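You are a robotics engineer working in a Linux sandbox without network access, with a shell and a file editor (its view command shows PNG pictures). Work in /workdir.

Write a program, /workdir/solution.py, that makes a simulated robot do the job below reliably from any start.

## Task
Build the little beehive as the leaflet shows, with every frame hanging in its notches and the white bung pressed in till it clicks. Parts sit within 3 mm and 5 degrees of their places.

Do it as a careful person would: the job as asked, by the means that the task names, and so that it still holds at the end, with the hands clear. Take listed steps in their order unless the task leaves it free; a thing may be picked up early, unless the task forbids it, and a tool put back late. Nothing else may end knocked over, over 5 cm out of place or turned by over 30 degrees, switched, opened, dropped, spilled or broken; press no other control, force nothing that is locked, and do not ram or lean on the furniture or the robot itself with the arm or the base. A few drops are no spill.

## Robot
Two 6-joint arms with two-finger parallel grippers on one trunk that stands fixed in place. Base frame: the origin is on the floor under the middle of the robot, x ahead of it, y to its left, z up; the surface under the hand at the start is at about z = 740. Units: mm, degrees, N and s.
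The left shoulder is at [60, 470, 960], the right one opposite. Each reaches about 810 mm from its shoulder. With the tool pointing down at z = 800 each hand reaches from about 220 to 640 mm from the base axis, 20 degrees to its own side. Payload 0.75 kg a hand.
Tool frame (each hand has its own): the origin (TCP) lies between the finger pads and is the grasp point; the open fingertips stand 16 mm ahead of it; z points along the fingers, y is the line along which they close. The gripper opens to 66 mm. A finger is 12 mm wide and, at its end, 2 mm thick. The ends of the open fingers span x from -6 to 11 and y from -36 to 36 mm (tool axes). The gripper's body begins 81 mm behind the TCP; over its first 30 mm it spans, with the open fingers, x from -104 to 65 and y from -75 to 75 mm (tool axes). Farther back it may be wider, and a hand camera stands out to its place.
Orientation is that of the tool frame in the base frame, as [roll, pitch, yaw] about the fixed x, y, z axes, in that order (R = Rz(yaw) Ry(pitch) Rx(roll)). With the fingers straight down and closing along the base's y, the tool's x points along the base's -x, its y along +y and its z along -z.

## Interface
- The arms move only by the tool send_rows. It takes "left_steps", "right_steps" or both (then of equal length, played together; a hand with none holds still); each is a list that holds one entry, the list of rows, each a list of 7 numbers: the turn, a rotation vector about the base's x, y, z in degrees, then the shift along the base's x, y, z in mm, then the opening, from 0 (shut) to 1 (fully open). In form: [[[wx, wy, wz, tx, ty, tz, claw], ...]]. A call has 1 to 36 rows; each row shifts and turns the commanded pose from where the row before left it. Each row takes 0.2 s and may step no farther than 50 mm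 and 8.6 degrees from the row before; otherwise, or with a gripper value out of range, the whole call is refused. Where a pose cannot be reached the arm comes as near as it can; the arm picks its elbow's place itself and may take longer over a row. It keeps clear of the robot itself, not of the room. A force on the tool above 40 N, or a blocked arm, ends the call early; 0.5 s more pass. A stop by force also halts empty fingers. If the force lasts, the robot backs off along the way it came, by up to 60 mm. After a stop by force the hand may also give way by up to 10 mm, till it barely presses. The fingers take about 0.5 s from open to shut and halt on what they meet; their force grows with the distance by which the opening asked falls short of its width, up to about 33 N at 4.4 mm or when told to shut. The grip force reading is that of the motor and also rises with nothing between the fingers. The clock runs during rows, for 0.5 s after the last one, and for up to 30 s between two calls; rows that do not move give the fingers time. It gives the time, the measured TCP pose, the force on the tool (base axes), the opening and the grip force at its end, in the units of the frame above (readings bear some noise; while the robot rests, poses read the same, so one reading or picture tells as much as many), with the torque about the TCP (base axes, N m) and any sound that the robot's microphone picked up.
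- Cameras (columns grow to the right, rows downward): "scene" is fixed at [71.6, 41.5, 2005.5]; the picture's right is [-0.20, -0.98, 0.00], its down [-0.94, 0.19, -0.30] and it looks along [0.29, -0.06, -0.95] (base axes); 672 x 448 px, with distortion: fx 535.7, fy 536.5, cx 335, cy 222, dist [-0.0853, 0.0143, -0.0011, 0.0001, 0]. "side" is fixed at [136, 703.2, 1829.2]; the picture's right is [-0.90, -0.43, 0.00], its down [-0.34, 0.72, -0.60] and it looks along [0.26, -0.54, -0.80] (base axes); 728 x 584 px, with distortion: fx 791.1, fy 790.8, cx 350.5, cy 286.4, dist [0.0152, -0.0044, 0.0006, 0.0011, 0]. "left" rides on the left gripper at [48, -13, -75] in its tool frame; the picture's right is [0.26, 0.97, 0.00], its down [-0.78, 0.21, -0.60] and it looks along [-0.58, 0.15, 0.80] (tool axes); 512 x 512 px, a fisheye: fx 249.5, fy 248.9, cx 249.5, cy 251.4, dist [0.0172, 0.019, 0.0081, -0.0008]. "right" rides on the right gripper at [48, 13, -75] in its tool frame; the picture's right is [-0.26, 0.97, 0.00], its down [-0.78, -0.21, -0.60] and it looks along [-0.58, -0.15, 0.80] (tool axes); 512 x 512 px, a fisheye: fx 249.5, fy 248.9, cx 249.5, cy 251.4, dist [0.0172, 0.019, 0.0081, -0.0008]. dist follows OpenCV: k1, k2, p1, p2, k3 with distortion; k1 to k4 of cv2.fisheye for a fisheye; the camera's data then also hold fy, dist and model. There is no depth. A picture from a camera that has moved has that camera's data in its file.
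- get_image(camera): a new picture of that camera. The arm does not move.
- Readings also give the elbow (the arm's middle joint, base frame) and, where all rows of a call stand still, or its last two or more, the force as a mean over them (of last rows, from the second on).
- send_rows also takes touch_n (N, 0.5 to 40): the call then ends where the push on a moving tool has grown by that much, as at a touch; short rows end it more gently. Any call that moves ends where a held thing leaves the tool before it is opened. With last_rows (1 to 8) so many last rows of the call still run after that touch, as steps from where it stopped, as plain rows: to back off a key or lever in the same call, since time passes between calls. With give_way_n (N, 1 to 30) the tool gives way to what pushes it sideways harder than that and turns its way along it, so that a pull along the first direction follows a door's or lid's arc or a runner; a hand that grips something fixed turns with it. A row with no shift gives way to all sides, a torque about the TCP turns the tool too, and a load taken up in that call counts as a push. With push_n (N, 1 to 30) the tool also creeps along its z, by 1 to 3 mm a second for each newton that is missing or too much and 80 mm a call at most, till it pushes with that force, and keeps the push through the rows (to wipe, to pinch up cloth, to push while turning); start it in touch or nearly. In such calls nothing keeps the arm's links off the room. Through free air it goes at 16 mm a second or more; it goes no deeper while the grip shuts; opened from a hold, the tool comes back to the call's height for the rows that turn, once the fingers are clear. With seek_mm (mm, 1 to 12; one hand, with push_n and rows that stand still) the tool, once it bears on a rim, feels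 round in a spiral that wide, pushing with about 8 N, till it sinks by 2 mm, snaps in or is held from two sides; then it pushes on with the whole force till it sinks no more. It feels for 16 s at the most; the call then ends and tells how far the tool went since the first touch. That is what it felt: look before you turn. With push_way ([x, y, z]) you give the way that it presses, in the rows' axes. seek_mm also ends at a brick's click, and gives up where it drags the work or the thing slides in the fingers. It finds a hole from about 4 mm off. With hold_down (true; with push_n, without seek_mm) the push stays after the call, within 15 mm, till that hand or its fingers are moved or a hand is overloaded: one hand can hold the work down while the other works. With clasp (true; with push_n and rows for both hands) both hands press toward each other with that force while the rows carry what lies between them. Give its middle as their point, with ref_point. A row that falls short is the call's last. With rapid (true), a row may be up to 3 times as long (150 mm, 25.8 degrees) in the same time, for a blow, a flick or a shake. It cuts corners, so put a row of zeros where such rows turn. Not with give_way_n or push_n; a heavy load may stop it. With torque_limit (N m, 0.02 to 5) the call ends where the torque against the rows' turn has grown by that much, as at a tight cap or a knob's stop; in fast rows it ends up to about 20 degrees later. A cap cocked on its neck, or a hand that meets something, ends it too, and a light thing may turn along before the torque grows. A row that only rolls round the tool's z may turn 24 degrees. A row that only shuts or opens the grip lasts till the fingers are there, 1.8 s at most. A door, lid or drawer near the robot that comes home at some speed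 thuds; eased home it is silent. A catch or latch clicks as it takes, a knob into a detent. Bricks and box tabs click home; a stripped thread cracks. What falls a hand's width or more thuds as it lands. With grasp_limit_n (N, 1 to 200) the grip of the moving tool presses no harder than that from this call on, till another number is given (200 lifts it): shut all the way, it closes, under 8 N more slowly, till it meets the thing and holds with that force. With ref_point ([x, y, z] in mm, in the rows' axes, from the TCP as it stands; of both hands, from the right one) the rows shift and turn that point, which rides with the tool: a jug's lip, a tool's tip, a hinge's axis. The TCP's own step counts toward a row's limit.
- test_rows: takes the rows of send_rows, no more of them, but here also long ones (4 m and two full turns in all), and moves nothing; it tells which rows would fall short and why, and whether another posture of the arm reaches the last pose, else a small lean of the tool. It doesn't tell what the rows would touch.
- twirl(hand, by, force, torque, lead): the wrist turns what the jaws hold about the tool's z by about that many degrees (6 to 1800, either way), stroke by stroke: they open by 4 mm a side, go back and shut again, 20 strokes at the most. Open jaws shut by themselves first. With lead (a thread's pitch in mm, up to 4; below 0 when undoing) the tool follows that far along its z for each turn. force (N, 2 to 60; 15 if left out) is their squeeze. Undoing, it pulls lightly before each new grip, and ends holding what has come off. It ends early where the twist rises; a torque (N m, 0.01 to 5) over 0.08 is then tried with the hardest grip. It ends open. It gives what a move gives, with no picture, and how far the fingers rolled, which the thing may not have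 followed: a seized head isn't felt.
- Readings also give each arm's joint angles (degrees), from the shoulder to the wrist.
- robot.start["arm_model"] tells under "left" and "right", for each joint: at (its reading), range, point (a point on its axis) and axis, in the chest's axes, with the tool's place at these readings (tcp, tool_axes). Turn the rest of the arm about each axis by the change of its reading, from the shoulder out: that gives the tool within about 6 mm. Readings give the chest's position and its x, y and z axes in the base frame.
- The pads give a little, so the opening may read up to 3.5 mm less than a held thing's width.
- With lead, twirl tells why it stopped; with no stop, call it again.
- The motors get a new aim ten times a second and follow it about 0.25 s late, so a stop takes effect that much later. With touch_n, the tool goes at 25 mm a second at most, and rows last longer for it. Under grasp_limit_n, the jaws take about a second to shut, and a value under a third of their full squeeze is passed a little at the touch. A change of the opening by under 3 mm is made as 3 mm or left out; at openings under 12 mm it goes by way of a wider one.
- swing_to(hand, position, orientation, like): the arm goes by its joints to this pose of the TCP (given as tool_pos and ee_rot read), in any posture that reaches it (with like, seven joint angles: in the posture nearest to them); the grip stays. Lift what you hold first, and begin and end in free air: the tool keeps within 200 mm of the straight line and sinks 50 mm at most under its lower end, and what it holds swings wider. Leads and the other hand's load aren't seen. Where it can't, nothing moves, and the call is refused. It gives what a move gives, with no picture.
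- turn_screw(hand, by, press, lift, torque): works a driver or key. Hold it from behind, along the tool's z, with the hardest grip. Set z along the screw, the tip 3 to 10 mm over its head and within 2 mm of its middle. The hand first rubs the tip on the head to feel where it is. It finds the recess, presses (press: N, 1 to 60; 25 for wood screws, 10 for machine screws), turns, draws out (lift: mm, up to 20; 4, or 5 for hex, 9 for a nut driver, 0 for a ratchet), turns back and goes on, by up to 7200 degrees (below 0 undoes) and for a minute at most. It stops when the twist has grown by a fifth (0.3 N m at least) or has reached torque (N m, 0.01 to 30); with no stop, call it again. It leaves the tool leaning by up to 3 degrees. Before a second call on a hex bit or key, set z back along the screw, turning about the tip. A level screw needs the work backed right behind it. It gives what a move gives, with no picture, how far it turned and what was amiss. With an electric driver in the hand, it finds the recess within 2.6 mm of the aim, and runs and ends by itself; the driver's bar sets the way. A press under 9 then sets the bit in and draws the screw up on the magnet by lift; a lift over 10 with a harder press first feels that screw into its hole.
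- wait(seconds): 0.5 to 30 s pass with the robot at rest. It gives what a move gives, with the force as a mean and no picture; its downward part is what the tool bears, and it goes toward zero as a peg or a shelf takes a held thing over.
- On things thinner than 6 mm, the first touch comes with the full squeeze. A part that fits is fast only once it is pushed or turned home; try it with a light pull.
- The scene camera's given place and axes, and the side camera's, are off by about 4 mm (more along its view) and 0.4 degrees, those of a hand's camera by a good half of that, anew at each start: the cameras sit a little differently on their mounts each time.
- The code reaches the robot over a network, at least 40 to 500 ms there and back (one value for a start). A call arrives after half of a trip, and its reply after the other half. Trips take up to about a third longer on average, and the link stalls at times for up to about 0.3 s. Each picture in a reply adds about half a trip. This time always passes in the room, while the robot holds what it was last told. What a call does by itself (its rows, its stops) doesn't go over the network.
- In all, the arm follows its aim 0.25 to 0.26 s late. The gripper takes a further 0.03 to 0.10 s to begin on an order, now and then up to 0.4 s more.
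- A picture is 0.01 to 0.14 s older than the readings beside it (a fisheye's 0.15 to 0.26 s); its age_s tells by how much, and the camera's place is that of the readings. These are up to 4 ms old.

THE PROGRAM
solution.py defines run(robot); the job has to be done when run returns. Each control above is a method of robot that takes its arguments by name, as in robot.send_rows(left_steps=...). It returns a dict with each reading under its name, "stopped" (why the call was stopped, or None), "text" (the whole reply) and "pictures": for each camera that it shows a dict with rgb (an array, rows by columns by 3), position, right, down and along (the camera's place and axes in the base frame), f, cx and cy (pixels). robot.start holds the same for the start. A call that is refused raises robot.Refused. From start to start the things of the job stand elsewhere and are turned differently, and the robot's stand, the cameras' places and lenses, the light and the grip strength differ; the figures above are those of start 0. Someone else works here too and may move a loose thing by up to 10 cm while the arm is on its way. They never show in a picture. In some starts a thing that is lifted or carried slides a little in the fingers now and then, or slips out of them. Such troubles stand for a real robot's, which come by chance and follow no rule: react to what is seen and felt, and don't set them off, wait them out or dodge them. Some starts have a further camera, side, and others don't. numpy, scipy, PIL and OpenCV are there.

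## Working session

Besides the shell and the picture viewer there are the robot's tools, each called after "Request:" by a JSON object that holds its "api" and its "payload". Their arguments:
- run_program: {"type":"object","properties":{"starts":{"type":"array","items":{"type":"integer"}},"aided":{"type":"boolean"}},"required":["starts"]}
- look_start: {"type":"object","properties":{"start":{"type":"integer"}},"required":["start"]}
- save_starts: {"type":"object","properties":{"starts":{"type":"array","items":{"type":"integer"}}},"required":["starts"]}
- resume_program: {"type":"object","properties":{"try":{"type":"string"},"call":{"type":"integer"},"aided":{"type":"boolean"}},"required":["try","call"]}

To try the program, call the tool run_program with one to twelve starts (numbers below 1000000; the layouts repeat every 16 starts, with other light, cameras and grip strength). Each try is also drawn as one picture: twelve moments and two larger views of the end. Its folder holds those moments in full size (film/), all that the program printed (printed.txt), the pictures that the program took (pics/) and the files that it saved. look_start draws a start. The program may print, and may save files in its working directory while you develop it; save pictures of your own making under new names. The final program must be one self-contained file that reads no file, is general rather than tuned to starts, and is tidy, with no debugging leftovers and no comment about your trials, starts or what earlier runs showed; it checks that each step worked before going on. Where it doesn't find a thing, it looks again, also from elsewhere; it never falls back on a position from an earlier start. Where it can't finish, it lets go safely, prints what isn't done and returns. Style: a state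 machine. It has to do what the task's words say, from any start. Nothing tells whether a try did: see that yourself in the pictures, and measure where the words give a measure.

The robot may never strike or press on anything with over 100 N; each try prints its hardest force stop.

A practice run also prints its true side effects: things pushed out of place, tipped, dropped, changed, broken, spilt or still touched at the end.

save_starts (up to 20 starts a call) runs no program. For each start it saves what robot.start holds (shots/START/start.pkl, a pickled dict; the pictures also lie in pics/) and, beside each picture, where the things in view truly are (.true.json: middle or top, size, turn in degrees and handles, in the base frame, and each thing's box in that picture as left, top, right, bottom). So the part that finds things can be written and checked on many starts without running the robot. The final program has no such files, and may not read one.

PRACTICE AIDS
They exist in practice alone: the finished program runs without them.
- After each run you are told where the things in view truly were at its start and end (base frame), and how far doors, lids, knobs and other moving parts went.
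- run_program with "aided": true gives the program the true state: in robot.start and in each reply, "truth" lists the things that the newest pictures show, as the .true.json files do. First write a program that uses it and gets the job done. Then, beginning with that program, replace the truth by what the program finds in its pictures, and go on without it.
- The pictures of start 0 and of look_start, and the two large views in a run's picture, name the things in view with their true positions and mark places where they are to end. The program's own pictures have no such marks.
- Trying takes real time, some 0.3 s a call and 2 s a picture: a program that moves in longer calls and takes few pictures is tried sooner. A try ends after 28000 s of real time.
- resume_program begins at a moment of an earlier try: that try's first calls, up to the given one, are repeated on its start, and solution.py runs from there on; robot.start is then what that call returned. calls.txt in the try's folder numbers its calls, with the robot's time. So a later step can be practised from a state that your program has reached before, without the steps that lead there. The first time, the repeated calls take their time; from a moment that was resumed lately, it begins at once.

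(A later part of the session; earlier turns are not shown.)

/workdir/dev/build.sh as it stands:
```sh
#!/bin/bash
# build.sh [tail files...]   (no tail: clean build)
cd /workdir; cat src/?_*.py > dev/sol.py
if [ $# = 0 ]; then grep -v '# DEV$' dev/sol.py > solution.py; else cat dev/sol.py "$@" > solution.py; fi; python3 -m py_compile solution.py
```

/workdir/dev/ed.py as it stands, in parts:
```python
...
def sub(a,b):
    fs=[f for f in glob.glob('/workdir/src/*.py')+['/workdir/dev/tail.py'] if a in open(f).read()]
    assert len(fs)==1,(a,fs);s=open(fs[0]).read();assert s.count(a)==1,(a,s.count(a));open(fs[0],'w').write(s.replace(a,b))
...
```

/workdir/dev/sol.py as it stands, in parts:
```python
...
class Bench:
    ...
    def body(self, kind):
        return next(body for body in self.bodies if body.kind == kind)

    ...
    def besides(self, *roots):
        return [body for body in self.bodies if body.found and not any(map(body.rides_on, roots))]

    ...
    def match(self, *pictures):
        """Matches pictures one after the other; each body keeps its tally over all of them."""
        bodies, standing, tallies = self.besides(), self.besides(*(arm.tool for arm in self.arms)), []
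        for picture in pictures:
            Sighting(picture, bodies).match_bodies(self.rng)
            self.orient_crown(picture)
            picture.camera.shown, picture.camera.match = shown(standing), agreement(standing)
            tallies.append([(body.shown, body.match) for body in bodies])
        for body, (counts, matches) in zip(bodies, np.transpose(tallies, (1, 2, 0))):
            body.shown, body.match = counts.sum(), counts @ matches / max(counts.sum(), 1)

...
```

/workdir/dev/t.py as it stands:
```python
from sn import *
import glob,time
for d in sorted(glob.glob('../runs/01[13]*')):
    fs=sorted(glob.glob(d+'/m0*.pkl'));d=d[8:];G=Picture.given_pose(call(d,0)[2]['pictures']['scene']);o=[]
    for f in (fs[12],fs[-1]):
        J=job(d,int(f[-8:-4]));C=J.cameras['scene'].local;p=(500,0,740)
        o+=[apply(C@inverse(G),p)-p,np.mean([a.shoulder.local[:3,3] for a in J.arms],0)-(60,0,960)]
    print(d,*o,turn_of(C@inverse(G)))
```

```bash
cd /workdir/dev && cat tail.py; cat rc.py; cat /tmp/t.py; ls
```

```text
# ---- development aids
import pickle,time,os,traceback
LOG=open('log.txt','w');REC=[None]
np.set_printoptions(suppress=True,linewidth=200,precision=1,floatmode='fixed')
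def log(*a): print('%d t%.0f'%(REC[0].n,REC[0].t),*[round(float(x),2) if isinstance(x,(float,np.floating)) else x for x in a],file=LOG,flush=True)
TRUE={'hive floor':('floor',(-20,0,69)),'notched side wall':('side wall',(0,0,50)),'end wall':('end wall',(0,0,50)),'entrance wall':('entrance wall',(0,-4,50)),'wax frame':('frame',(0,0,-42.5)),'queen excluder':('excluder',(0,0,-49)),'candy feeder':('feeder',(0,0,42)),'entrance gate':('gate',(0,-10,26)),'crown board':('crown board',(0,0,11)),'hive roof':('roof',(0,0,28)),'feed hole bung':('bung',(0,0,10)),'small parts block':('block',(0,0,13)),'slotted board':('rack',(0,0,10)),'frame cradle':('cradle',(0,0,51))}
class Rec:
    def __init__(s,robot):
        s.robot=robot;s.start=robot.start;s.Refused=robot.Refused;s.n=0;s.t=0;s.truth=robot.start.get('truth');s.f=open('rec.pkl','wb');pickle.dump(('start',{},robot.start),s.f);REC[0]=s
    def __getattr__(s,name):
        def call(**kw):
            try: r=getattr(s.robot,name)(**kw)
            except s.Refused as e:
                log('REFUSED',name,e);pickle.dump((name,kw,str(e)),s.f);s.n+=1;raise
            s.n+=1;s.t=r.get('time',s.t);s.truth=r.get('truth',s.truth);pickle.dump((name,kw,r),s.f);s.f.flush()
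            odd={k:v for k,v in r.items() if v and not k.startswith(('left_','right_','chest','left joints','right joints')) and k not in ('time','text','truth','pictures','stops so far')}
            if odd: log('   >>',odd)
            return r
        return call
def true_poses(kind):
    return [(at(*t['centre'],t['yaw'])@pose(-np.array(TRUE[t['name']][1])),t) for t in REC[0].truth or [] if TRUE.get(t['name'],[0])[0]==kind]
def dev_true(body):
    c=true_poses(body.kind);h=true_poses('floor')
    if not c or not h: return ''
    T,t=min(c,key=lambda v:norm((v[0]-body.pose)[:3,3]))
    if body.kind=='floor': return f"TRUE {t['centre']} {t['yaw']} tilt {t['tilt']}"
    m=TRUE[t['name']][1];return f"T-B {apply(inverse(h[0][0])@T,m)-apply(inverse(JOB[0].hive.pose)@body.pose,m)} tilt {t['tilt']}"
def tw(T): return np.r_[T[:3,3],turn_of(T)]
def dev_find(root,results):
    c=true_poses(root.kind) or [(T@inverse(L),t) for k,L in STANDS.get(root.kind,[])[-1:] for T,t in true_poses(k)]
    if c and results:
        d=tw(inverse(c[0][0])@max(results,key=lambda r:r[0])[1]@rest_pose(root.kind));d[5]=0 if root.kind=='bung' else wrap(2*d[5])/2 if root.kind in('roof','feeder','crown board') else d[5]
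        if norm(d[:2])>28 or abs(d[5])>14:
            log('BADFIND',root.kind,[round(float(r[0]),2) for r in results],d)
    return results
def dev_match(bench,*pictures):
    log('  look',' '.join(f'{k}{v.match:.1f}' for p in pictures for k,v in bench.cameras.items() if v is p.camera).replace('0.','.'),' '.join(f'{b.kind[:3]}{b.match:.1f}'.replace('0.','.') for b in bench.besides() if b.shown))
class Pk(pickle.Pickler):
    def persistent_id(s,o):
        if isinstance(o,type) and o.__name__ in globals() and globals()[o.__name__] is o: return ('class',o.__name__)
        if isinstance(o,Shape): return ('shape',[k for k in MODELS if shape_of(k) is o][0])
        if isinstance(o,Seat) and o in LEAFLET: return ('seat',LEAFLET.index(o))
        if o is REC[0]: return ('robot',0)
def dev_snap(J,tag):
    f=f'{tag}{REC[0].n:04d}.pkl'
    if isinstance(REC[0],Rec) and not os.path.exists(f): Pk(open(f,'wb')).dump(J)
STOP=[14];NTR=[0]
JOB=[0]
def dev_state(J,state):
    JOB[0]=J;dev_snap(J,state.__name__)
    w=J.way
    log('==',state.__name__,J.part and J.part.kind,f'{w.arm.side} grip {w.grip.tool[:3,3]} tilt {np.degrees(np.arccos(-w.grip.tool[2,2])):.0f} lean {w.lean} slide {w.slide} cost {w.cost:.1f}' if state.__name__=='take' else '')
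def dev_trouble(J,t):
    log('TROUBLE',t);NTR[0]+=1
    if NTR[0]>=STOP[0]: raise RuntimeError('enough')
def dev_plan(J,total,steps): log('plan %.0f'%total,stand_of(J.hive.pose),' '.join('%s->(%.0f,%.0f,%.0f)'%(s.seat.kind[:3],*r[-1]) for s,r in zip(steps,J.routes) if len(r)>1))
def dev_steer(J,arm,goal):
    p=arm.load
    if p: log('  steer z%.0f'%(goal[2,3]-TABLE_Z-J.way.place[2,3]%TABLE_Z),'miss',tw(inverse(goal)@p.pose),'hand',tw(inverse(PAD)@p.local@J.way.grip.tool@PAD)[[0,2,4]],'Fz',arm.force[2],dev_true(p))
    else: log('  press',(arm.tool.pose@PAD-goal@PAD)[:3,3],arm.force,dev_true(J.part))
def dev_slide(J,arm,body,grip,goal): log('  slide miss',tw(inverse(goal)@body.pose)[[0,1,5]],'grip',tw(inverse(body.pose@pose((grip.tool@PAD)[:3,3]))@arm.tool.pose@inverse(grip.tool)@pose((grip.tool@PAD)[:3,3])),'w',arm.width,'F',arm.force,'agree',J.agreement(body))
def dev_check(J,p): log('CHECK',p.kind,tw(inverse(J.way.place)@p.local),dev_true(p))
class Up(pickle.Unpickler):
    def persistent_load(s,p): return {'class':lambda n:globals()[n],'shape':shape_of,'seat':LEAFLET.__getitem__,'robot':lambda _:REC[0]}[p[0]](p[1])
def resumed(robot):
    import glob
    R=Rec(robot);t=robot.start.get('time',0)
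    if not t and 'scene' in robot.start.get('pictures',{}) and 'left' in robot.start['pictures']: return Job(R)
    key=lambda r:[np.round(p['position'],0).tolist() for p in r.get('pictures',{}).values()]
    f=open('/workdir/dev/resume.txt').read().split()[0]
    J=Up(open('/workdir/runs/'+f+'.pkl','rb')).load();R.n=int(f[-4:]);state=getattr(J,f.split('/')[1][:-4])
    log('RESUMED',f);exec(open('/workdir/dev/resume.txt').read().partition('\n')[2])
    orig=Job.survey
    def survey(s): Job.survey=orig;return state
    Job.survey=survey
    return J
def run(robot):
    try: resumed(robot).run()
    except Exception: log(traceback.format_exc())
    log('END cpu',time.process_time())
"""replays the calibration's looks and the confirmations before each take"""
from rw import *
def f(a):
    d,tag,n0,n1=a;J=job(d,n0,tag);J.robot=R=Rp();A={a.side:a for a in J.arms};o=[];k=0
    for n in range(n0+1,n1+1):
        name,kw,r=call(d,n)
        if name!='get_image': A[kw.get('hand') or ('left' if 'left_steps' in kw else 'right')].note(r);continue
        R.q=[r]
        if kw['camera'] not in A: break
        arm=A[kw['camera']]
        if tag=='calibrate': J.look([arm]);o.append(arm.camera.match)
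        else:
            try: J.confirm(arm,J.part,not k)
            except Setback as e: return a,[-1]
            k+=1;o.append(J.part.match)
            if k==2: break
    return a,o
C=[];D=[]
for p in sorted(glob.glob('/workdir/runs/017*/log.txt')+glob.glob('/workdir/runs/020*/log.txt')):
    d=p.split('/')[-2];L=open(p).read();C+=[(d,'calibrate',int(m[1]),int(m[2])) for m in re.finditer(r'(\d+) t\d+ == calibrate.*\n(?:(?!.*==).*\n)*(\d+)',L)]
    D+=[(d,'take',int(m[1]),int(m[2])) for m in re.finditer(r'(\d+) t\d+ == take.*\n(?:(?!.*==).*\n)*(\d+)',L)]
for v in sys.argv[1:]:
    exec(v,vars(S))
    for X in C,D:
        R=mp.Pool(2).map(f,X,1);m=np.concatenate([r[1] for r in R]);print(v,X[0][1],len(m),np.percentile(100*m,(0,2,10,50)),' '.join(f'{a[0][9:]}:{a[2]}={min(o):.2f}' for a,o in sorted(R,key=lambda r:min(r[1]))[:6]),flush=True)
import sys;sys.path.insert(0,'/workdir/dev')
from rw import *
d='017_start72';J=job(d,745,'take');J.robot=R=Rp();A={a.side:a for a in J.arms};k=0
m=Job.match
def m2(s,*p): m(s,*p);print('  ',rep(s),s.part.pose[:3,3],s.hive.pose[:2,3])
Job.match=m2
for n in range(746,756):
    name,kw,r=call(d,n)
    if name!='get_image': A[kw.get('hand') or ('left' if 'left_steps' in kw else 'right')].note(r);continue
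    R.q=[r];print(n,J.part.pose[:3,3]);J.confirm(A['left'],J.part,not k);k+=1
a.png
b.png
b1.py
b2.py
ba.pkl
bg.py
bi.py
bu.py
build.sh
bw.py
c1.py
ck.py
co.npy
co.py
co2.py
cq.py
d1.py
d2.py
d3.py
d4.py
e1.py
e2.py
e3.py
e4.py
e5.py
e6.py
ed.py
f1.py
f2.py
fit0.py
g1.py
g2.py
g3.py
geo0.py
hull.npy
jl
k1.py
k2.py
kin.py
l1.py
lg
lk
log.txt
m0.png
m1.png
m2.py
mk.py
mod0.py
mont.py
mot0.py
mv.py
ov.py
p1.py
p2.py
params.json
pl.py
plot.py
r1.py
r10.py
r2.py
r3.py
r4.py
r5.py
r6.py
r7.py
r8.py
r9.py
rc.py
rec.py
resume.txt
rp.py
rt.py
rw.py
sh.py
sim.py
slice.py
sm.py
sn.py
sol.py
st.npy
st.py
st2.py
t.py
t1.py
t2.py
t3.py
t4.py
t5.py
t6.py
tab.py
tail.py
tr.py
v.py
z.py
zoom.py
```

```bash
cd /workdir/dev && export OMP_NUM_THREADS=1 OPENBLAS_NUM_THREADS=1 && cat ed.py && python3 - <<'E'
from ed import *
sub("""        bodies, standing, tallies = self.besides(), self.besides(*(arm.tool for arm in self.arms)), []
""","""        bodies, tallies = self.besides(), []
        standing = self.besides(self.body('leaflet'), *(arm.tool for arm in self.arms))
""")
E
./build.sh dev/tail.py && python3 /tmp/t.py; time python3 rc.py pass
```

```text
import glob
def sub(a,b):
    fs=[f for f in glob.glob('/workdir/src/*.py')+['/workdir/dev/tail.py'] if a in open(f).read()]
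    assert len(fs)==1,(a,fs);s=open(fs[0]).read();assert s.count(a)==1,(a,s.count(a));open(fs[0],'w').write(s.replace(a,b))
def cut(a,b,new):
    fs=[f for f in glob.glob('/workdir/src/*.py')+['/workdir/dev/tail.py'] if a in open(f).read()]
    assert len(fs)==1,(a,fs);s=open(fs[0]).read();assert s.count(a)==1,(a,s.count(a));i=s.index(a);j=s.index(b,i+1) if b else len(s);open(fs[0],'w').write(s[:i]+new+s[j:])
748 [641.9 122.1 740.0]
   lea.2/143 ent.5/26 flo.7/165 bun.8/41 [642.7 121.4 740.0] [483.5 -23.9]
755 [642.7 121.4 740.0]
   lea.2/128 flo.6/92 bun.6/43 [643.5 120.8 740.0] [483.5 -23.9]
pass calibrate 120 [ 0.0  0.0 46.9 76.5] 72:4=0.00 103:4=0.00 110:4=0.00 98:4=0.40 117:4=0.54 105:4=0.56
pass take 535 [-100.0   60.7   69.8   85.7] 103:355=-1.00 69:785=0.47 117:1004=0.48 117:1300=0.53 117:1137=0.53 117:437=0.55
real	1m30.440s
user	2m52.867s
sys	0m1.590s
```

```bash
cd /workdir && cat src/f_arm.py src/e_find.py
```

```text
# ---------------------------------------------------------------------------------------------------- arms

class Setback(Exception):
    """A step did not work as meant."""


class Lost(Setback):
    """A thing that the job needs can't be found or taken."""


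FULL_OPENING = 66.0
FINGERTIP = np.array([3.4, 0, 15.7])
PAD = pose(FINGERTIP - (0, 0, 8))
# Cuts through a finger: z, x from, x to, how far the inner face stands back, how far the outer one stands out.
FINGER_CUTS = np.array([(-73, -23, 22, 5, 29), (-51, -29, 28, 4, 26), (-34, -22, 19, 3, 23), (-16, -15, 15, 2, 16.5),
                        (0, -8, 11, 1, 8.5), (15.8, -2, 9, 0, 2)])
MODELS['hand'] = [box('robot', (-40, 24), 78, (-104, -73)), box('robot', (-40, 24), 45, (-230, -104)),
                  box('robot', (-116, -40), 23, (-138, -96)), box('robot', (24, 64), 24, (-92, -72)),
                  box('robot', 26, 32, (-73, -34)), box('robot', 16, 22, (-34, -8)), box('robot', (-6, 10), 12, (-8, 16))]


@functools.lru_cache(None)
def skin(kind, step=9):
    """Points all over a model, to test it against others."""
    shape, points = shape_of(kind), []
    for middle, half, is_round in zip(shape.middle, shape.half, shape.round):
        grid = np.array(list(itertools.product(*(np.linspace(-1, 1, int(2 * h / step) + 2) for h in half))))
        grid = grid[abs(grid).max(1) == 1]
        if is_round:
            grid[:, :2] /= np.maximum(norm(grid[:, :2], axis=1, keepdims=True), 1)
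        points.append(middle + half * grid)
    return np.vstack(points)


@functools.lru_cache(None)
def hand_skin(opening):
    """Points all over the gripper at this opening, in the tool's axes."""
    body = skin('hand', 16)
    points = list(body[body[:, 2] < -70])
    for z in np.r_[np.linspace(15.8, -10, 9), np.linspace(-16, -70, 9)]:
        low, high, inner, outer = (np.interp(z, FINGER_CUTS[:, 0], column) for column in FINGER_CUTS.T[1:])
        across = [(x, outer) for x in np.linspace(low, high, int((high - low) / 6) + 2)]
        across += itertools.product((low, high), np.linspace(inner, outer, int((outer - inner) / 6) + 2)[:-1])
        points += [(x, side * (opening / 2 + y), z) for x, y in across for side in (-1, 1)]
    return np.array(points)


def tool_pose(tip, yaw, tilt):
    """The tool with its fingertips here, pointing down and tilted toward the yaw, its camera underneath."""
    return at(*tip, yaw) @ turned(y=180 - tilt) @ pose(-FINGERTIP)


def burden(q, load):
    """A measure of the torque that an arm in these postures and its load put on the shoulder."""
    elbow = UPPER_ARM * np.sin(np.radians(q[..., 1] + ELBOW_SET))
    wrist = FOREARM * np.sin(np.radians(q[..., 1] + q[..., 2]))
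    return 2.9 * elbow + 1.7 * wrist + 0.09 * (WEIGHT.get(load.kind, 0) if load else 0) * (elbow + wrist + 100)


class Arm:
    """One arm. It is steered by joint angles, with the lead that each joint's friction asks for."""
    WOBBLE = np.array([0.25, 0.25, 0.25, 0.08, 0.08, 0.08])
    STICKY = np.array([0, 1, 1, 0, 0, 0])

    def __init__(self, robot, trunk, side):
        self.robot, self.side, belief = robot, side, trunk.belief
        self.shoulder = Frame(belief, trunk, pose(SHOULDER[side]), (3, 2, 2, 0.4, 0.4, 0.01))
        self.joints = Joints(belief, self.shoulder)
        self.tool = Frame(belief, self.joints, np.eye(4), self.WOBBLE)
        self.camera = Camera(belief, self.tool, CAMERA_MOUNT[side], (2.5, 2.5, 2.5, 0.25, 0.25, 0.25))
        self.opening, self.load = FULL_OPENING, None
        self.parked = np.array([20 if side == 'left' else -20, -15, 100, 0, 75, 0])
        self.command, self.command_known = None, False
        self.learnt, self.drift, self.urge = np.zeros((2, 6)), np.zeros(6), np.zeros(6)
        self.clicks, self.calibrated = 0, False
        self.note(robot.start)

    def note(self, reply):
        turn = Rotation.from_euler('xyz', reply[self.side + '_ee_rot'], degrees=True).as_rotvec(degrees=True)
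        self.read(pose(reply[self.side + '_tool_pos'], turn))
        self.width, self.force = reply[self.side + '_gripper_width'], np.array(reply[self.side + '_contact_force'])
        self.clicks += any(sound in str(reply.get('heard')) for sound in ('snap', 'click'))
        return reply

    def read(self, T):
        q = joints_for(inverse(pose(SHOULDER[self.side])) @ T)
        kept = np.exp(-abs(q - self.joints.reading).max() / 4)
        P, slot = self.tool.belief.covariance, self.tool.slot
        P[slot] *= kept
        P[:, slot] *= kept
        self.tool.local = between(np.eye(4), self.tool.local, kept)
        self.tool.loosen(self.WOBBLE * np.sqrt(1 - kept ** 2))
        self.joints.read(q)

    def as_read(self, q):
        return pose(SHOULDER[self.side]) @ links(q)[-1]

    def pose_at(self, q):
        return self.shoulder.pose @ links(q + self.joints.error)[-1] @ self.tool.local

    def spine(self):
        """Points along the arm, from the shoulder to the tool."""
        joints = apply(self.shoulder.pose, [T[:3, 3] for T in links(self.joints.reading)])
        return np.linspace(joints[:-1], joints[1:], 6).reshape(-1, 3)

    def posture(self, T):
        """The readings at which the tool truly has these poses."""
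        return joints_for(inverse(self.shoulder.pose) @ T @ inverse(self.tool.local)) - self.joints.error

    def leads(self, q):
        """How far the command must lie from the reading to turn each joint down (row 0) or up (row 1)."""
        return self.learnt + self.drift + np.array([(-0.14, -0.4 - 0.002 * burden(q, self.load), -0.85, -0.07, -0.18, -0.07),
                                                    (0.14, -0.1, 0, 0.07, 0.18, 0.07)])

    def swing(self, q):
        """Goes to a posture by the robot's own planner, which also sets the command afresh."""
        T = self.as_read(q)
        angles = Rotation.from_matrix(T[:3, :3]).as_euler('xyz', degrees=True)
        mirror = -1 if self.side == 'left' else 1
        like = np.insert(q * (mirror, 1, 1, mirror, 1, mirror), 2, 0)
        self.note(self.robot.swing_to(hand=self.side, position=T[:3, 3].tolist(), orientation=angles.tolist(),
                                      like=like.tolist()))
        self.command, self.command_known, self.urge = T, True, np.zeros(6)

    def send(self, rows):
        rows = [[*map(float, row), self.opening / FULL_OPENING] for row in rows]
        for first in range(0, len(rows), 36):
            reply = self.note(self.robot.send_rows(**{self.side + '_steps': [rows[first:first + 36]]}))
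            trouble = reply['stopped'] or next((key for key in reply if 'out of reach' in key), None)
            if trouble:
                self.command, self.command_known, self.urge = self.as_read(self.joints.reading), False, np.zeros(6)
                raise Setback(f'the {self.side} arm stopped: {trouble}')

    def order(self):
        return joints_for(inverse(pose(SHOULDER[self.side])) @ self.command)

    def rows_to(self, order, step=45):
        """Rows that move the command to these joint angles. A burdened shoulder can lift only slowly."""
        order = np.maximum(order + self.urge, (-180, -180, 23, -180, -180, -180))
        T = self.as_read(order)
        turn, shift = turn_of(T @ inverse(self.command)), (T - self.command)[:3, 3]
        lift = (self.order()[1] - order[1]) / np.interp(burden(order, self.load), (900, 1330, 1470), (5, 1.4, 0.2))
        count = int(max(norm(shift) / step, norm(turn) / 8.4, lift)) + 1
        self.command = T
        return [np.r_[turn, shift] / count] * count

    def follow(self, postures, urge=None):
        """Passes through postures and comes to rest softly. In touch with something, each joint is urged on
        by so many degrees; in free air the joints' friction is learnt on the way."""
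        start = here = self.joints.reading
        order = self.order() - self.urge
        self.urge = np.zeros(6) if urge is None else urge
        self.drift = self.drift * np.exp(-abs(postures[-1] - start).max() / 15)
        before, last = [start, *postures][-2:]
        way, rows = np.zeros(6, int), []
        for q in (*postures[:-1], 0.7 * last + 0.3 * before, last):
            moves = abs(q - here) > 0.01
            way, here = np.where(moves, np.sign(q - here), way), np.where(moves, q, here)
            lead = np.where(way < 0, *self.leads(q))
            if not rows:
                rows = self.rows_to(np.where(moves, start + lead, order))      # takes up the slack first
            order = np.where(moves, q + lead, order)
            rows += self.rows_to(order)
        hold = order + self.STICKY * abs(way) * 0.6 * (self.leads(last).mean(0) - lead)
        self.send(rows + [np.zeros(6)] * 2 + self.rows_to(order if self.urge.any() else hold))
        surprise = np.clip(order - self.joints.reading - lead, -0.8, 0.8) * abs(way)
        if urge is None:
            self.learnt = self.learnt + 0.12 * surprise * np.array([way < 0, way > 0])
            self.drift = self.drift + 0.5 * surprise

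    def relax(self):
        """Stays where it is and presses on nothing."""
        self.urge = np.zeros(6)
        self.send(self.rows_to(self.joints.reading + self.leads(self.joints.reading).mean(0), 15))

    def line(self, *poses, start=None, spacing=15):
        """Postures along straight lines through true tool poses."""
        path = []
        for A, B in zip((self.tool.pose if start is None else start, *poses), poses):
            distance, angle = apart(A, B)
            path += [between(A, B, part) for part in np.linspace(0, 1, int((distance + 3 * angle) / spacing) + 2)[1:]]
        return self.posture(np.array(path))

    def within_reach(self, T):
        """The pose, drawn level toward the shoulder if it is too far."""
        wrist = apply(T, (0, 0, -HAND)) - self.shoulder.pose[:3, 3]
        excess = norm(wrist[:2]) - np.sqrt(max(597 ** 2 - wrist[2] ** 2, 0))
        return at(*-max(excess, 0) * unit(wrist[:2])) @ T

    def crossings(self, A, B):
        """Two ways from pose A to pose B: one that keeps a load upright, and one straight through the joints."""
        first, last = self.posture(A), self.posture(B)
        change = abs(last - first)
        parts = np.linspace(0, 1, int(max(norm(change[:3] / (4.2, 4.2, 6.5)), norm(change[3:]) / 8)) + 2)
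        straight = first + parts[:, None] * (last - first)
        headings = [wrap(yaw_of(T @ turned(z=90)) - 90 - q[0]) + q[0] for T, q in ((A, first), (B, last))]
        upright = []
        for part, q in zip(parts, straight):
            T = turned(z=np.interp(part, (0, 1), headings)) @ between(turned(z=-headings[0]) @ A, turned(z=-headings[1]) @ B, part)
            T[:3, 3] = apply(self.pose_at(q), (0, 0, -HAND)) + HAND * T[:3, 2]
            upright.append(T)
        return self.posture(np.array(upright)), straight

    def step_to(self, frame, goal):
        """The posture that brings a pose riding with the tool near its goal, sparing the joints that stick most."""
        tolerance = np.array([0.4, 0.4, 1.0, 0.6, 0.6, 0.25])
        miss, options = inverse(frame) @ goal, []
        miss = np.r_[miss[:3, 3], turn_of(miss)] / tolerance
        for shoulder, elbow in itertools.product((0, 1), repeat=2):
            J = adjoint(inverse(frame)) @ self.joints.own_motion() / tolerance[:, None] * (1, shoulder, elbow, 1, 1, 1)
            step = np.linalg.solve(J.T @ J + 0.1 * np.eye(6), J.T @ miss)
            options.append((norm(miss - J @ step) ** 2 + 1.5 * shoulder + 0.8 * elbow, step))
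        return self.joints.reading + min(options, key=lambda option: option[0])[1]

    def guide(self, local, goal, free=True, insist=False, within=0.6):
        """Moves an upright frame that rides with the tool straight to a goal. Insisting adds to the last push."""
        friction = self.learnt, self.drift
        for attempt in range(4 if free else 1):
            frame = self.tool.pose @ local
            (distance, angle), miss = apart(frame, goal), (goal - frame)[:3, 3]
            if attempt and miss[2] < -6:        # something is in the way
                self.learnt, self.drift = friction
                return
            if attempt and norm(miss / (within, within, 2.5)) < 1 and angle < 1:
                return
            path = self.line(goal @ inverse(local), spacing=8) if distance + 3 * angle > 8 else [self.step_to(frame, goal)]
            if strain(np.array(path)).max() > 1.18:
                raise Setback(f'the {self.side} arm is at the end of its reach')
            self.follow(path, None if free else self.urge + insist * (path[-1] - self.joints.reading))

    def push(self, local, goal, least=-np.inf):
        """Pushes a frame that rides with the tool down on a goal, harder and harder, till something has clicked
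        and the push has reached the least force."""
        for _ in range(20):
            if self.clicks and self.force[2] >= least or norm(self.force) > 34:
                return
            self.guide(local, at(z=-3) @ goal, free=False, insist=True)

    def rise(self, height):
        self.follow(self.line(self.within_reach(at(z=height) @ self.tool.pose), spacing=10))

    def open_to(self, opening):
        self.opening = float(np.clip(opening, 0, FULL_OPENING))
        self.send([np.zeros(6)] * 3)


# ---------------------------------------------------------------------------------------------------- finding things

WORK_AREA = np.array([(120, -700), (1000, 600)])
WHOLE_AREA = np.c_[WORK_AREA[[0, 1, 1, 0], 0], WORK_AREA[[0, 0, 1, 1], 1]]


class Template:
    """Points with their materials on a thing, and just outside its outline, as seen from each of many sides."""
    INSIDE, OUTSIDE, GRID = 140, 90, 80

    def __init__(self, parts, rng):
        corners = np.vstack([apply(T, shape.corners) for shape, T in parts])
        self.middle, self.radius = (corners.min(0) + corners.max(0)) / 2, norm(np.ptp(corners, axis=0)) / 2
        up, around = np.linspace(0.995, 0.35, 36), np.arange(36) * 2.4
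        self.sides = np.c_[np.sqrt(1 - up * up) * np.cos(around), np.sqrt(1 - up * up) * np.sin(around), up]
        self.points, self.material = map(np.array, zip(*(self.view(parts, side, rng) for side in self.sides)))

    def view(self, parts, side, rng):
        eye, right = self.middle + 1000 * side, unit(np.cross(side, (0, 0, 1)))
        ticks, cell = np.linspace(-self.radius - 12, self.radius + 12, self.GRID, retstep=True)
        rays = unit(ticks[:, None, None] * right + ticks[:, None] * np.cross(side, right) - 1000 * side).reshape(-1, 3)
        depth, body, material, _ = cast(rays, [(shape, pose(-eye) @ T) for shape, T in parts])
        gap, (row, column) = ndimage.distance_transform_edt(body.reshape(self.GRID, -1) < 0, cell, return_indices=True)
        chance = (body >= 0) * (np.bincount(material, body >= 0)[material] + 10) ** -0.85     # rare colours tell most
        chance[np.isin(material, [MATERIALS.index('lime'), MATERIALS.index('pine'), BACKGROUND])] /= 3.5
        chosen = np.r_[rng.choice(len(rays), self.INSIDE, p=chance / chance.sum()),
                       np.resize(rng.permutation(np.flatnonzero((gap > 4) & (gap < 13))), self.OUTSIDE)]
        source = (row * self.GRID + column).ravel()[chosen]
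        return np.float32(eye + rays[chosen] * depth[source, None]), material[source]


def table_spots(picture, rays, height=TABLE_Z):
    eye = picture.camera.pose
    rays = rays @ eye[:3, :3].T
    return eye[:2, 3] + rays[:, :2] * (height - eye[2, 3]) / np.minimum(rays[:, 2:], -0.05)


def table_outline(picture):
    """The convex outline of the wood that a picture shows in front of the robot."""
    wood = np.uint8(likeness()[MATERIALS.index('table'), colour_bin(picture.logs)] > 0.3)
    label = cv2.connectedComponents(cv2.morphologyEx(wood, cv2.MORPH_OPEN, np.ones((9, 9))))[1]
    row, column = np.nonzero(label)
    spots, label = table_spots(picture, picture.rays(np.c_[column, row])), label[row, column]
    near = np.isin(label, label[norm(spots - WORK_AREA.mean(0), axis=1) < 400])
    return cv2.convexHull(np.float32(spots[near & margin_in(WHOLE_AREA, spots, 0)]))[:, 0]


def margin_in(hull, spots, margin):
    """Which spots lie so far inside a convex outline."""
    inward = unit(np.roll(hull, -1, 0) - hull)[:, ::-1] * (-1, 1)
    return (spots @ inward.T - (hull * inward).sum(1)).min(1) > margin


class Finder:
    """Searches a whole picture for a thing that rests on the table, by its colours and outline."""

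    def __init__(self, picture, table, rng):
        self.picture, self.table, self.rng = picture, table, rng
        self.bins = colour_bin(picture.logs)
        self.pixels = np.indices(self.bins.shape)[::-1, ::2, ::2].reshape(2, -1).T
        self.rays = picture.rays(self.pixels)
        self.open = picture.hidden == 0
        over_table = margin_in(table, table_spots(picture, self.rays), 0)
        count = np.bincount(self.bins[::2, ::2].ravel(), over_table + 0.01, np.prod(COLOUR_BINS)).reshape(COLOUR_BINS)
        common = ndimage.gaussian_filter(count / count.sum(), (1, 1.8, 1.8)).ravel()
        telling = likeness() / likeness().sum(1, keepdims=True) / (common + 2e-5)
        bare = likeness()[MATERIALS.index('table')] ** 0.3
        self.odds = np.minimum(np.log(telling + 0.25 + (1 - bare) * likeness() ** 0.15), 2)
        self.odds[BACKGROUND] = 2 * bare - 1

    def leave_out(self, bodies):
        """Pixels that these bodies account for count neither for nor against another."""
        covered = np.zeros(self.bins.shape, np.uint8)
        column, row = self.pixels[cast(self.rays, placed(bodies, inverse(self.picture.camera.pose)))[1] >= 0].T
        covered[row, column] = 1
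        self.open &= cv2.dilate(covered, np.ones((4, 4))) == 0

    def score(self, template, guesses):
        """How well the picture bears out guesses (x, y, yaw) of the template's middle."""
        eye = self.picture.camera.pose
        turns = Rotation.from_euler('z', guesses[:, 2:], degrees=True).as_matrix()
        offset = np.c_[guesses[:, :2], np.full(len(guesses), template.middle[2])] - eye[:3, 3]
        side = (np.einsum('nij,ni->nj', turns, offset) @ template.sides.T).argmin(1)
        points = (template.points[side] - template.middle) @ (eye[:3, :3].T @ turns).transpose(0, 2, 1)
        pixels = np.rint(self.picture.project(points + (offset @ eye[:3, :3])[:, None])).astype(int)
        inside = np.clip(pixels, 0, self.picture.size - 1)
        row, column = inside[..., 1], inside[..., 0]
        bins, counts = self.bins[row, column], self.open[row, column] & (inside == pixels).all(2)
        own, table = self.odds[template.material[side], bins] * counts, self.odds[BACKGROUND, bins] * counts
        score = own[:, :template.INSIDE].mean(1) + (0.7 * table - 0.5 * np.maximum(own, 0))[:, template.INSIDE:].mean(1)
        return np.where(margin_in(self.table, guesses[:, :2], 14), score, -1)

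    def guesses(self, template, count, spot, within, turn):
        """Places that put some point of the thing on a pixel of that point's colour."""
        spots = table_spots(self.picture, self.rays, template.middle[2])
        column, row = self.pixels.T
        usable = self.open[row, column] & margin_in(self.table, spots, -20)
        usable &= norm(spots - spot, axis=1) < within + template.radius
        points, materials = template.points[:, :template.INSIDE], template.material[:, :template.INSIDE]
        kinds = np.setdiff1d(materials, BACKGROUND)
        found = [np.zeros((0, 3))]
        for material in kinds:
            chance = usable * np.maximum(self.odds[material, self.bins[row, column]], 0) ** 4
            if chance.any():
                rays = self.rng.choice(self.rays, count // len(kinds), p=chance / chance.sum())
                point = self.rng.choice(points[materials == material], len(rays))
                yaw = self.rng.uniform(-turn, turn, (len(rays), 1))
                lever = Rotation.from_euler('z', yaw, degrees=True).apply(template.middle - point)
                found.append(np.c_[table_spots(self.picture, rays, point[:, 2:]) + lever[:, :2], yaw])
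        found = np.vstack(found)
        return found[margin_in(self.table, found[:, :2], 5) & (norm(found[:, :2] - spot, axis=1) < within)]

    def climb(self, template, guesses, count, steps):
        """Improves the best few of some guesses that differ from each other."""
        guesses = guesses[np.argsort(-self.score(template, guesses))]
        scale, peaks = np.array([1, 1, np.degrees(1 / template.radius)]), []
        while len(guesses) and len(peaks) < count:
            best, off = guesses[:1], guesses - guesses[0]
            guesses = guesses[(norm(off[:, :2], axis=1) > 20) | (abs(wrap(off[:, 2])) > 40 * scale[2])]
            for step in steps:
                near = np.vstack([best, self.rng.choice(best, 60) + self.rng.normal(0, step, (60, 3)) * scale])
                best = near[np.argsort(-self.score(template, near))[:5]]
            peaks.append(best[0])
        return np.array(peaks)

    def find(self, parts, spot, within, turn):
        """Scores and shifts over the table that fit these (shape, pose) pairs to the picture."""
        template = Template(parts, self.rng)
        guesses = self.guesses(template, 5000, spot, within, turn)
        if not len(guesses):
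            return []
        guesses = self.climb(template, self.climb(template, guesses, 25, (20, 12, 7)), 5, (10, 6, 4, 2.5, 1.5))
        scores = self.score(template, guesses)
        return [(score, at(x, y, 0, yaw) @ at(*-template.middle[:2]))
                for score, (x, y, yaw) in zip(scores, guesses) if score > max(0.3, scores.max() - 0.6)]
```

```bash
cd /workdir/dev && export OMP_NUM_THREADS=1 OPENBLAS_NUM_THREADS=1 && cat d2.py | head -30; (time python3 d2.py scene $(seq 0 31)) 2>&1 | tail -40 | cut -c1-200
```

```text
"""finder test: d2.py cam (start|run)..."""
import sys,os,pickle,time,multiprocessing as mp,types
sys.path[:0]=['/workdir','/workdir/dev'];import fit0,rec
os.makedirs('/tmp/sim',exist_ok=True);os.chdir('/tmp/sim');import solution as S;from solution import *;os.chdir('/workdir/dev')
KIND={'side':'side wall','end':'end wall','entrance':'entrance wall','crown':'crown board'}
def setup(s,cam):
    if s.isdigit(): st=pickle.load(open(f'../shots/{s}/start.pkl','rb'));shot=st['pictures'].get(cam);n=int(s)
    else:
        f=open(f'../runs/{s}/rec.pkl','rb');R=[pickle.load(f) for _ in range(6)];st=R[0][2];shot=next((r[2]['pictures'][cam] for r in R if r[1].get('camera')==cam),None);n=int(s.split('start')[1])
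    if shot is None: return None,None,None
    B=Bench(types.SimpleNamespace(start=st));return B,Picture(shot,B.cameras[cam]),{KIND.get(k,k):T for k,T in fit0.world(fit0.truth(n if n<32 else n%16))}
def job(a):
    s,cam=a;t0=time.time();B,pic,W=setup(s,cam);sc={}
    if B is None: return
    S.dev_find=lambda root,res:(sc.__setitem__(root.kind,res),res)[1];S.dev_match=lambda *a:0
    B.find(pic,B.roots());out=f'{s}'
    for b in B.roots():
        k=b.kind;r=sc[k];v=f'{k[:3]}({max([x[0] for x in r]+[0]):.1f},{B.agreement(b):.1f})'
        if k in W:
            c=apply(inverse(pic.camera.pose)@W[k],skin(k,20));vis=pic.shows(c).mean()
            dy=wrap(yaw_of(b.pose)-yaw_of(W[k]));dy=0 if k=='bung' else wrap(2*dy)/2 if k in('roof','feeder') else dy;d=norm((b.pose-W[k])[:2,3])
            if not b.found: out+=f' -{v} vis{vis:.1f}' if vis>.6 else ''
            elif (d>25 or abs(dy)>6) and vis>.5: out+=f' BAD {v} {d:.0f},{dy:.0f} vis{vis:.1f}'
        elif not b.found: out+=' -'+v
    return out
if __name__=='__main__':
    for r in mp.Pool(2).imap(job,[(s,sys.argv[1]) for s in sys.argv[2:]]):
        if r and ' ' in r: print(r.replace('0.','.'),end='; ',flush=True)
9 BAD cro(1.4,.9) 8,-179 vis.7; 
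real	2m1.632s
user	3m43.393s
sys	0m12.621s
```

```bash
cd /workdir/dev && export OMP_NUM_THREADS=1 OPENBLAS_NUM_THREADS=1 && (time python3 sim.py $(seq 0 15)) 2>&1 | tail -40 | cut -c1-260
```

```text
Still running in the background as job /tmp/bash_jobs.1000/6794c9e545f2 (pid 9169).
```

```bash
cat /tmp/bash_jobs.1000/6794c9e545f2/stdout
```

```text
0: 14 done t949 cpu90 SET_ASIDE SET_ASIDE
     HITS {'press:bung:hand-bung': -7}
1: 14 done t842 cpu64 DRAW_NEAR
     HITS {'press:bung:hand-bung': -6}
2: 14 done t930 cpu111 DRAW_NEAR
     HITS {'press:bung:hand-bung': -7}
3: 14 done t774 cpu57 
     HITS {'press:bung:hand-bung': -6}
4: 14 done t822 cpu62 
     HITS {'press:bung:hand-bung': -7}
5: 14 done t856 cpu67 
     HITS {'press:bung:hand-bung': -6}
6: 14 done t819 cpu55 
     HITS {'press:bung:hand-bung': -6}
7: 14 done t994 cpu78 SET_ASIDE DRAW_NEAR
     HITS {'press:bung:hand-bung': -6}
8: 14 done t861 cpu62 
     HITS {'press:bung:hand-bung': -7}
9: 14 done t882 cpu56 DRAW_NEAR
     HITS {'press:bung:hand-bung': -6}
10: 14 done t793 cpu49 
     HITS {'press:bung:hand-bung': -7}
11: 14 done t872 cpu42 
     HITS {'press:bung:hand-bung': -6}
12: 14 done t926 cpu228 SET_ASIDE
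     HITS {'press:bung:hand-bung': -6}
13: 14 done t815 cpu51 DRAW_NEAR
     HITS {'press:bung:hand-bung': -6}
14: 14 done t921 cpu62 SET_ASIDE
     HITS {'press:bung:hand-bung': -6}
15: 14 done t933 cpu104 
     HITS {'press:bung:hand-bung': -7}

real	10m44.848s
user	20m39.017s
sys	0m0.551s
```

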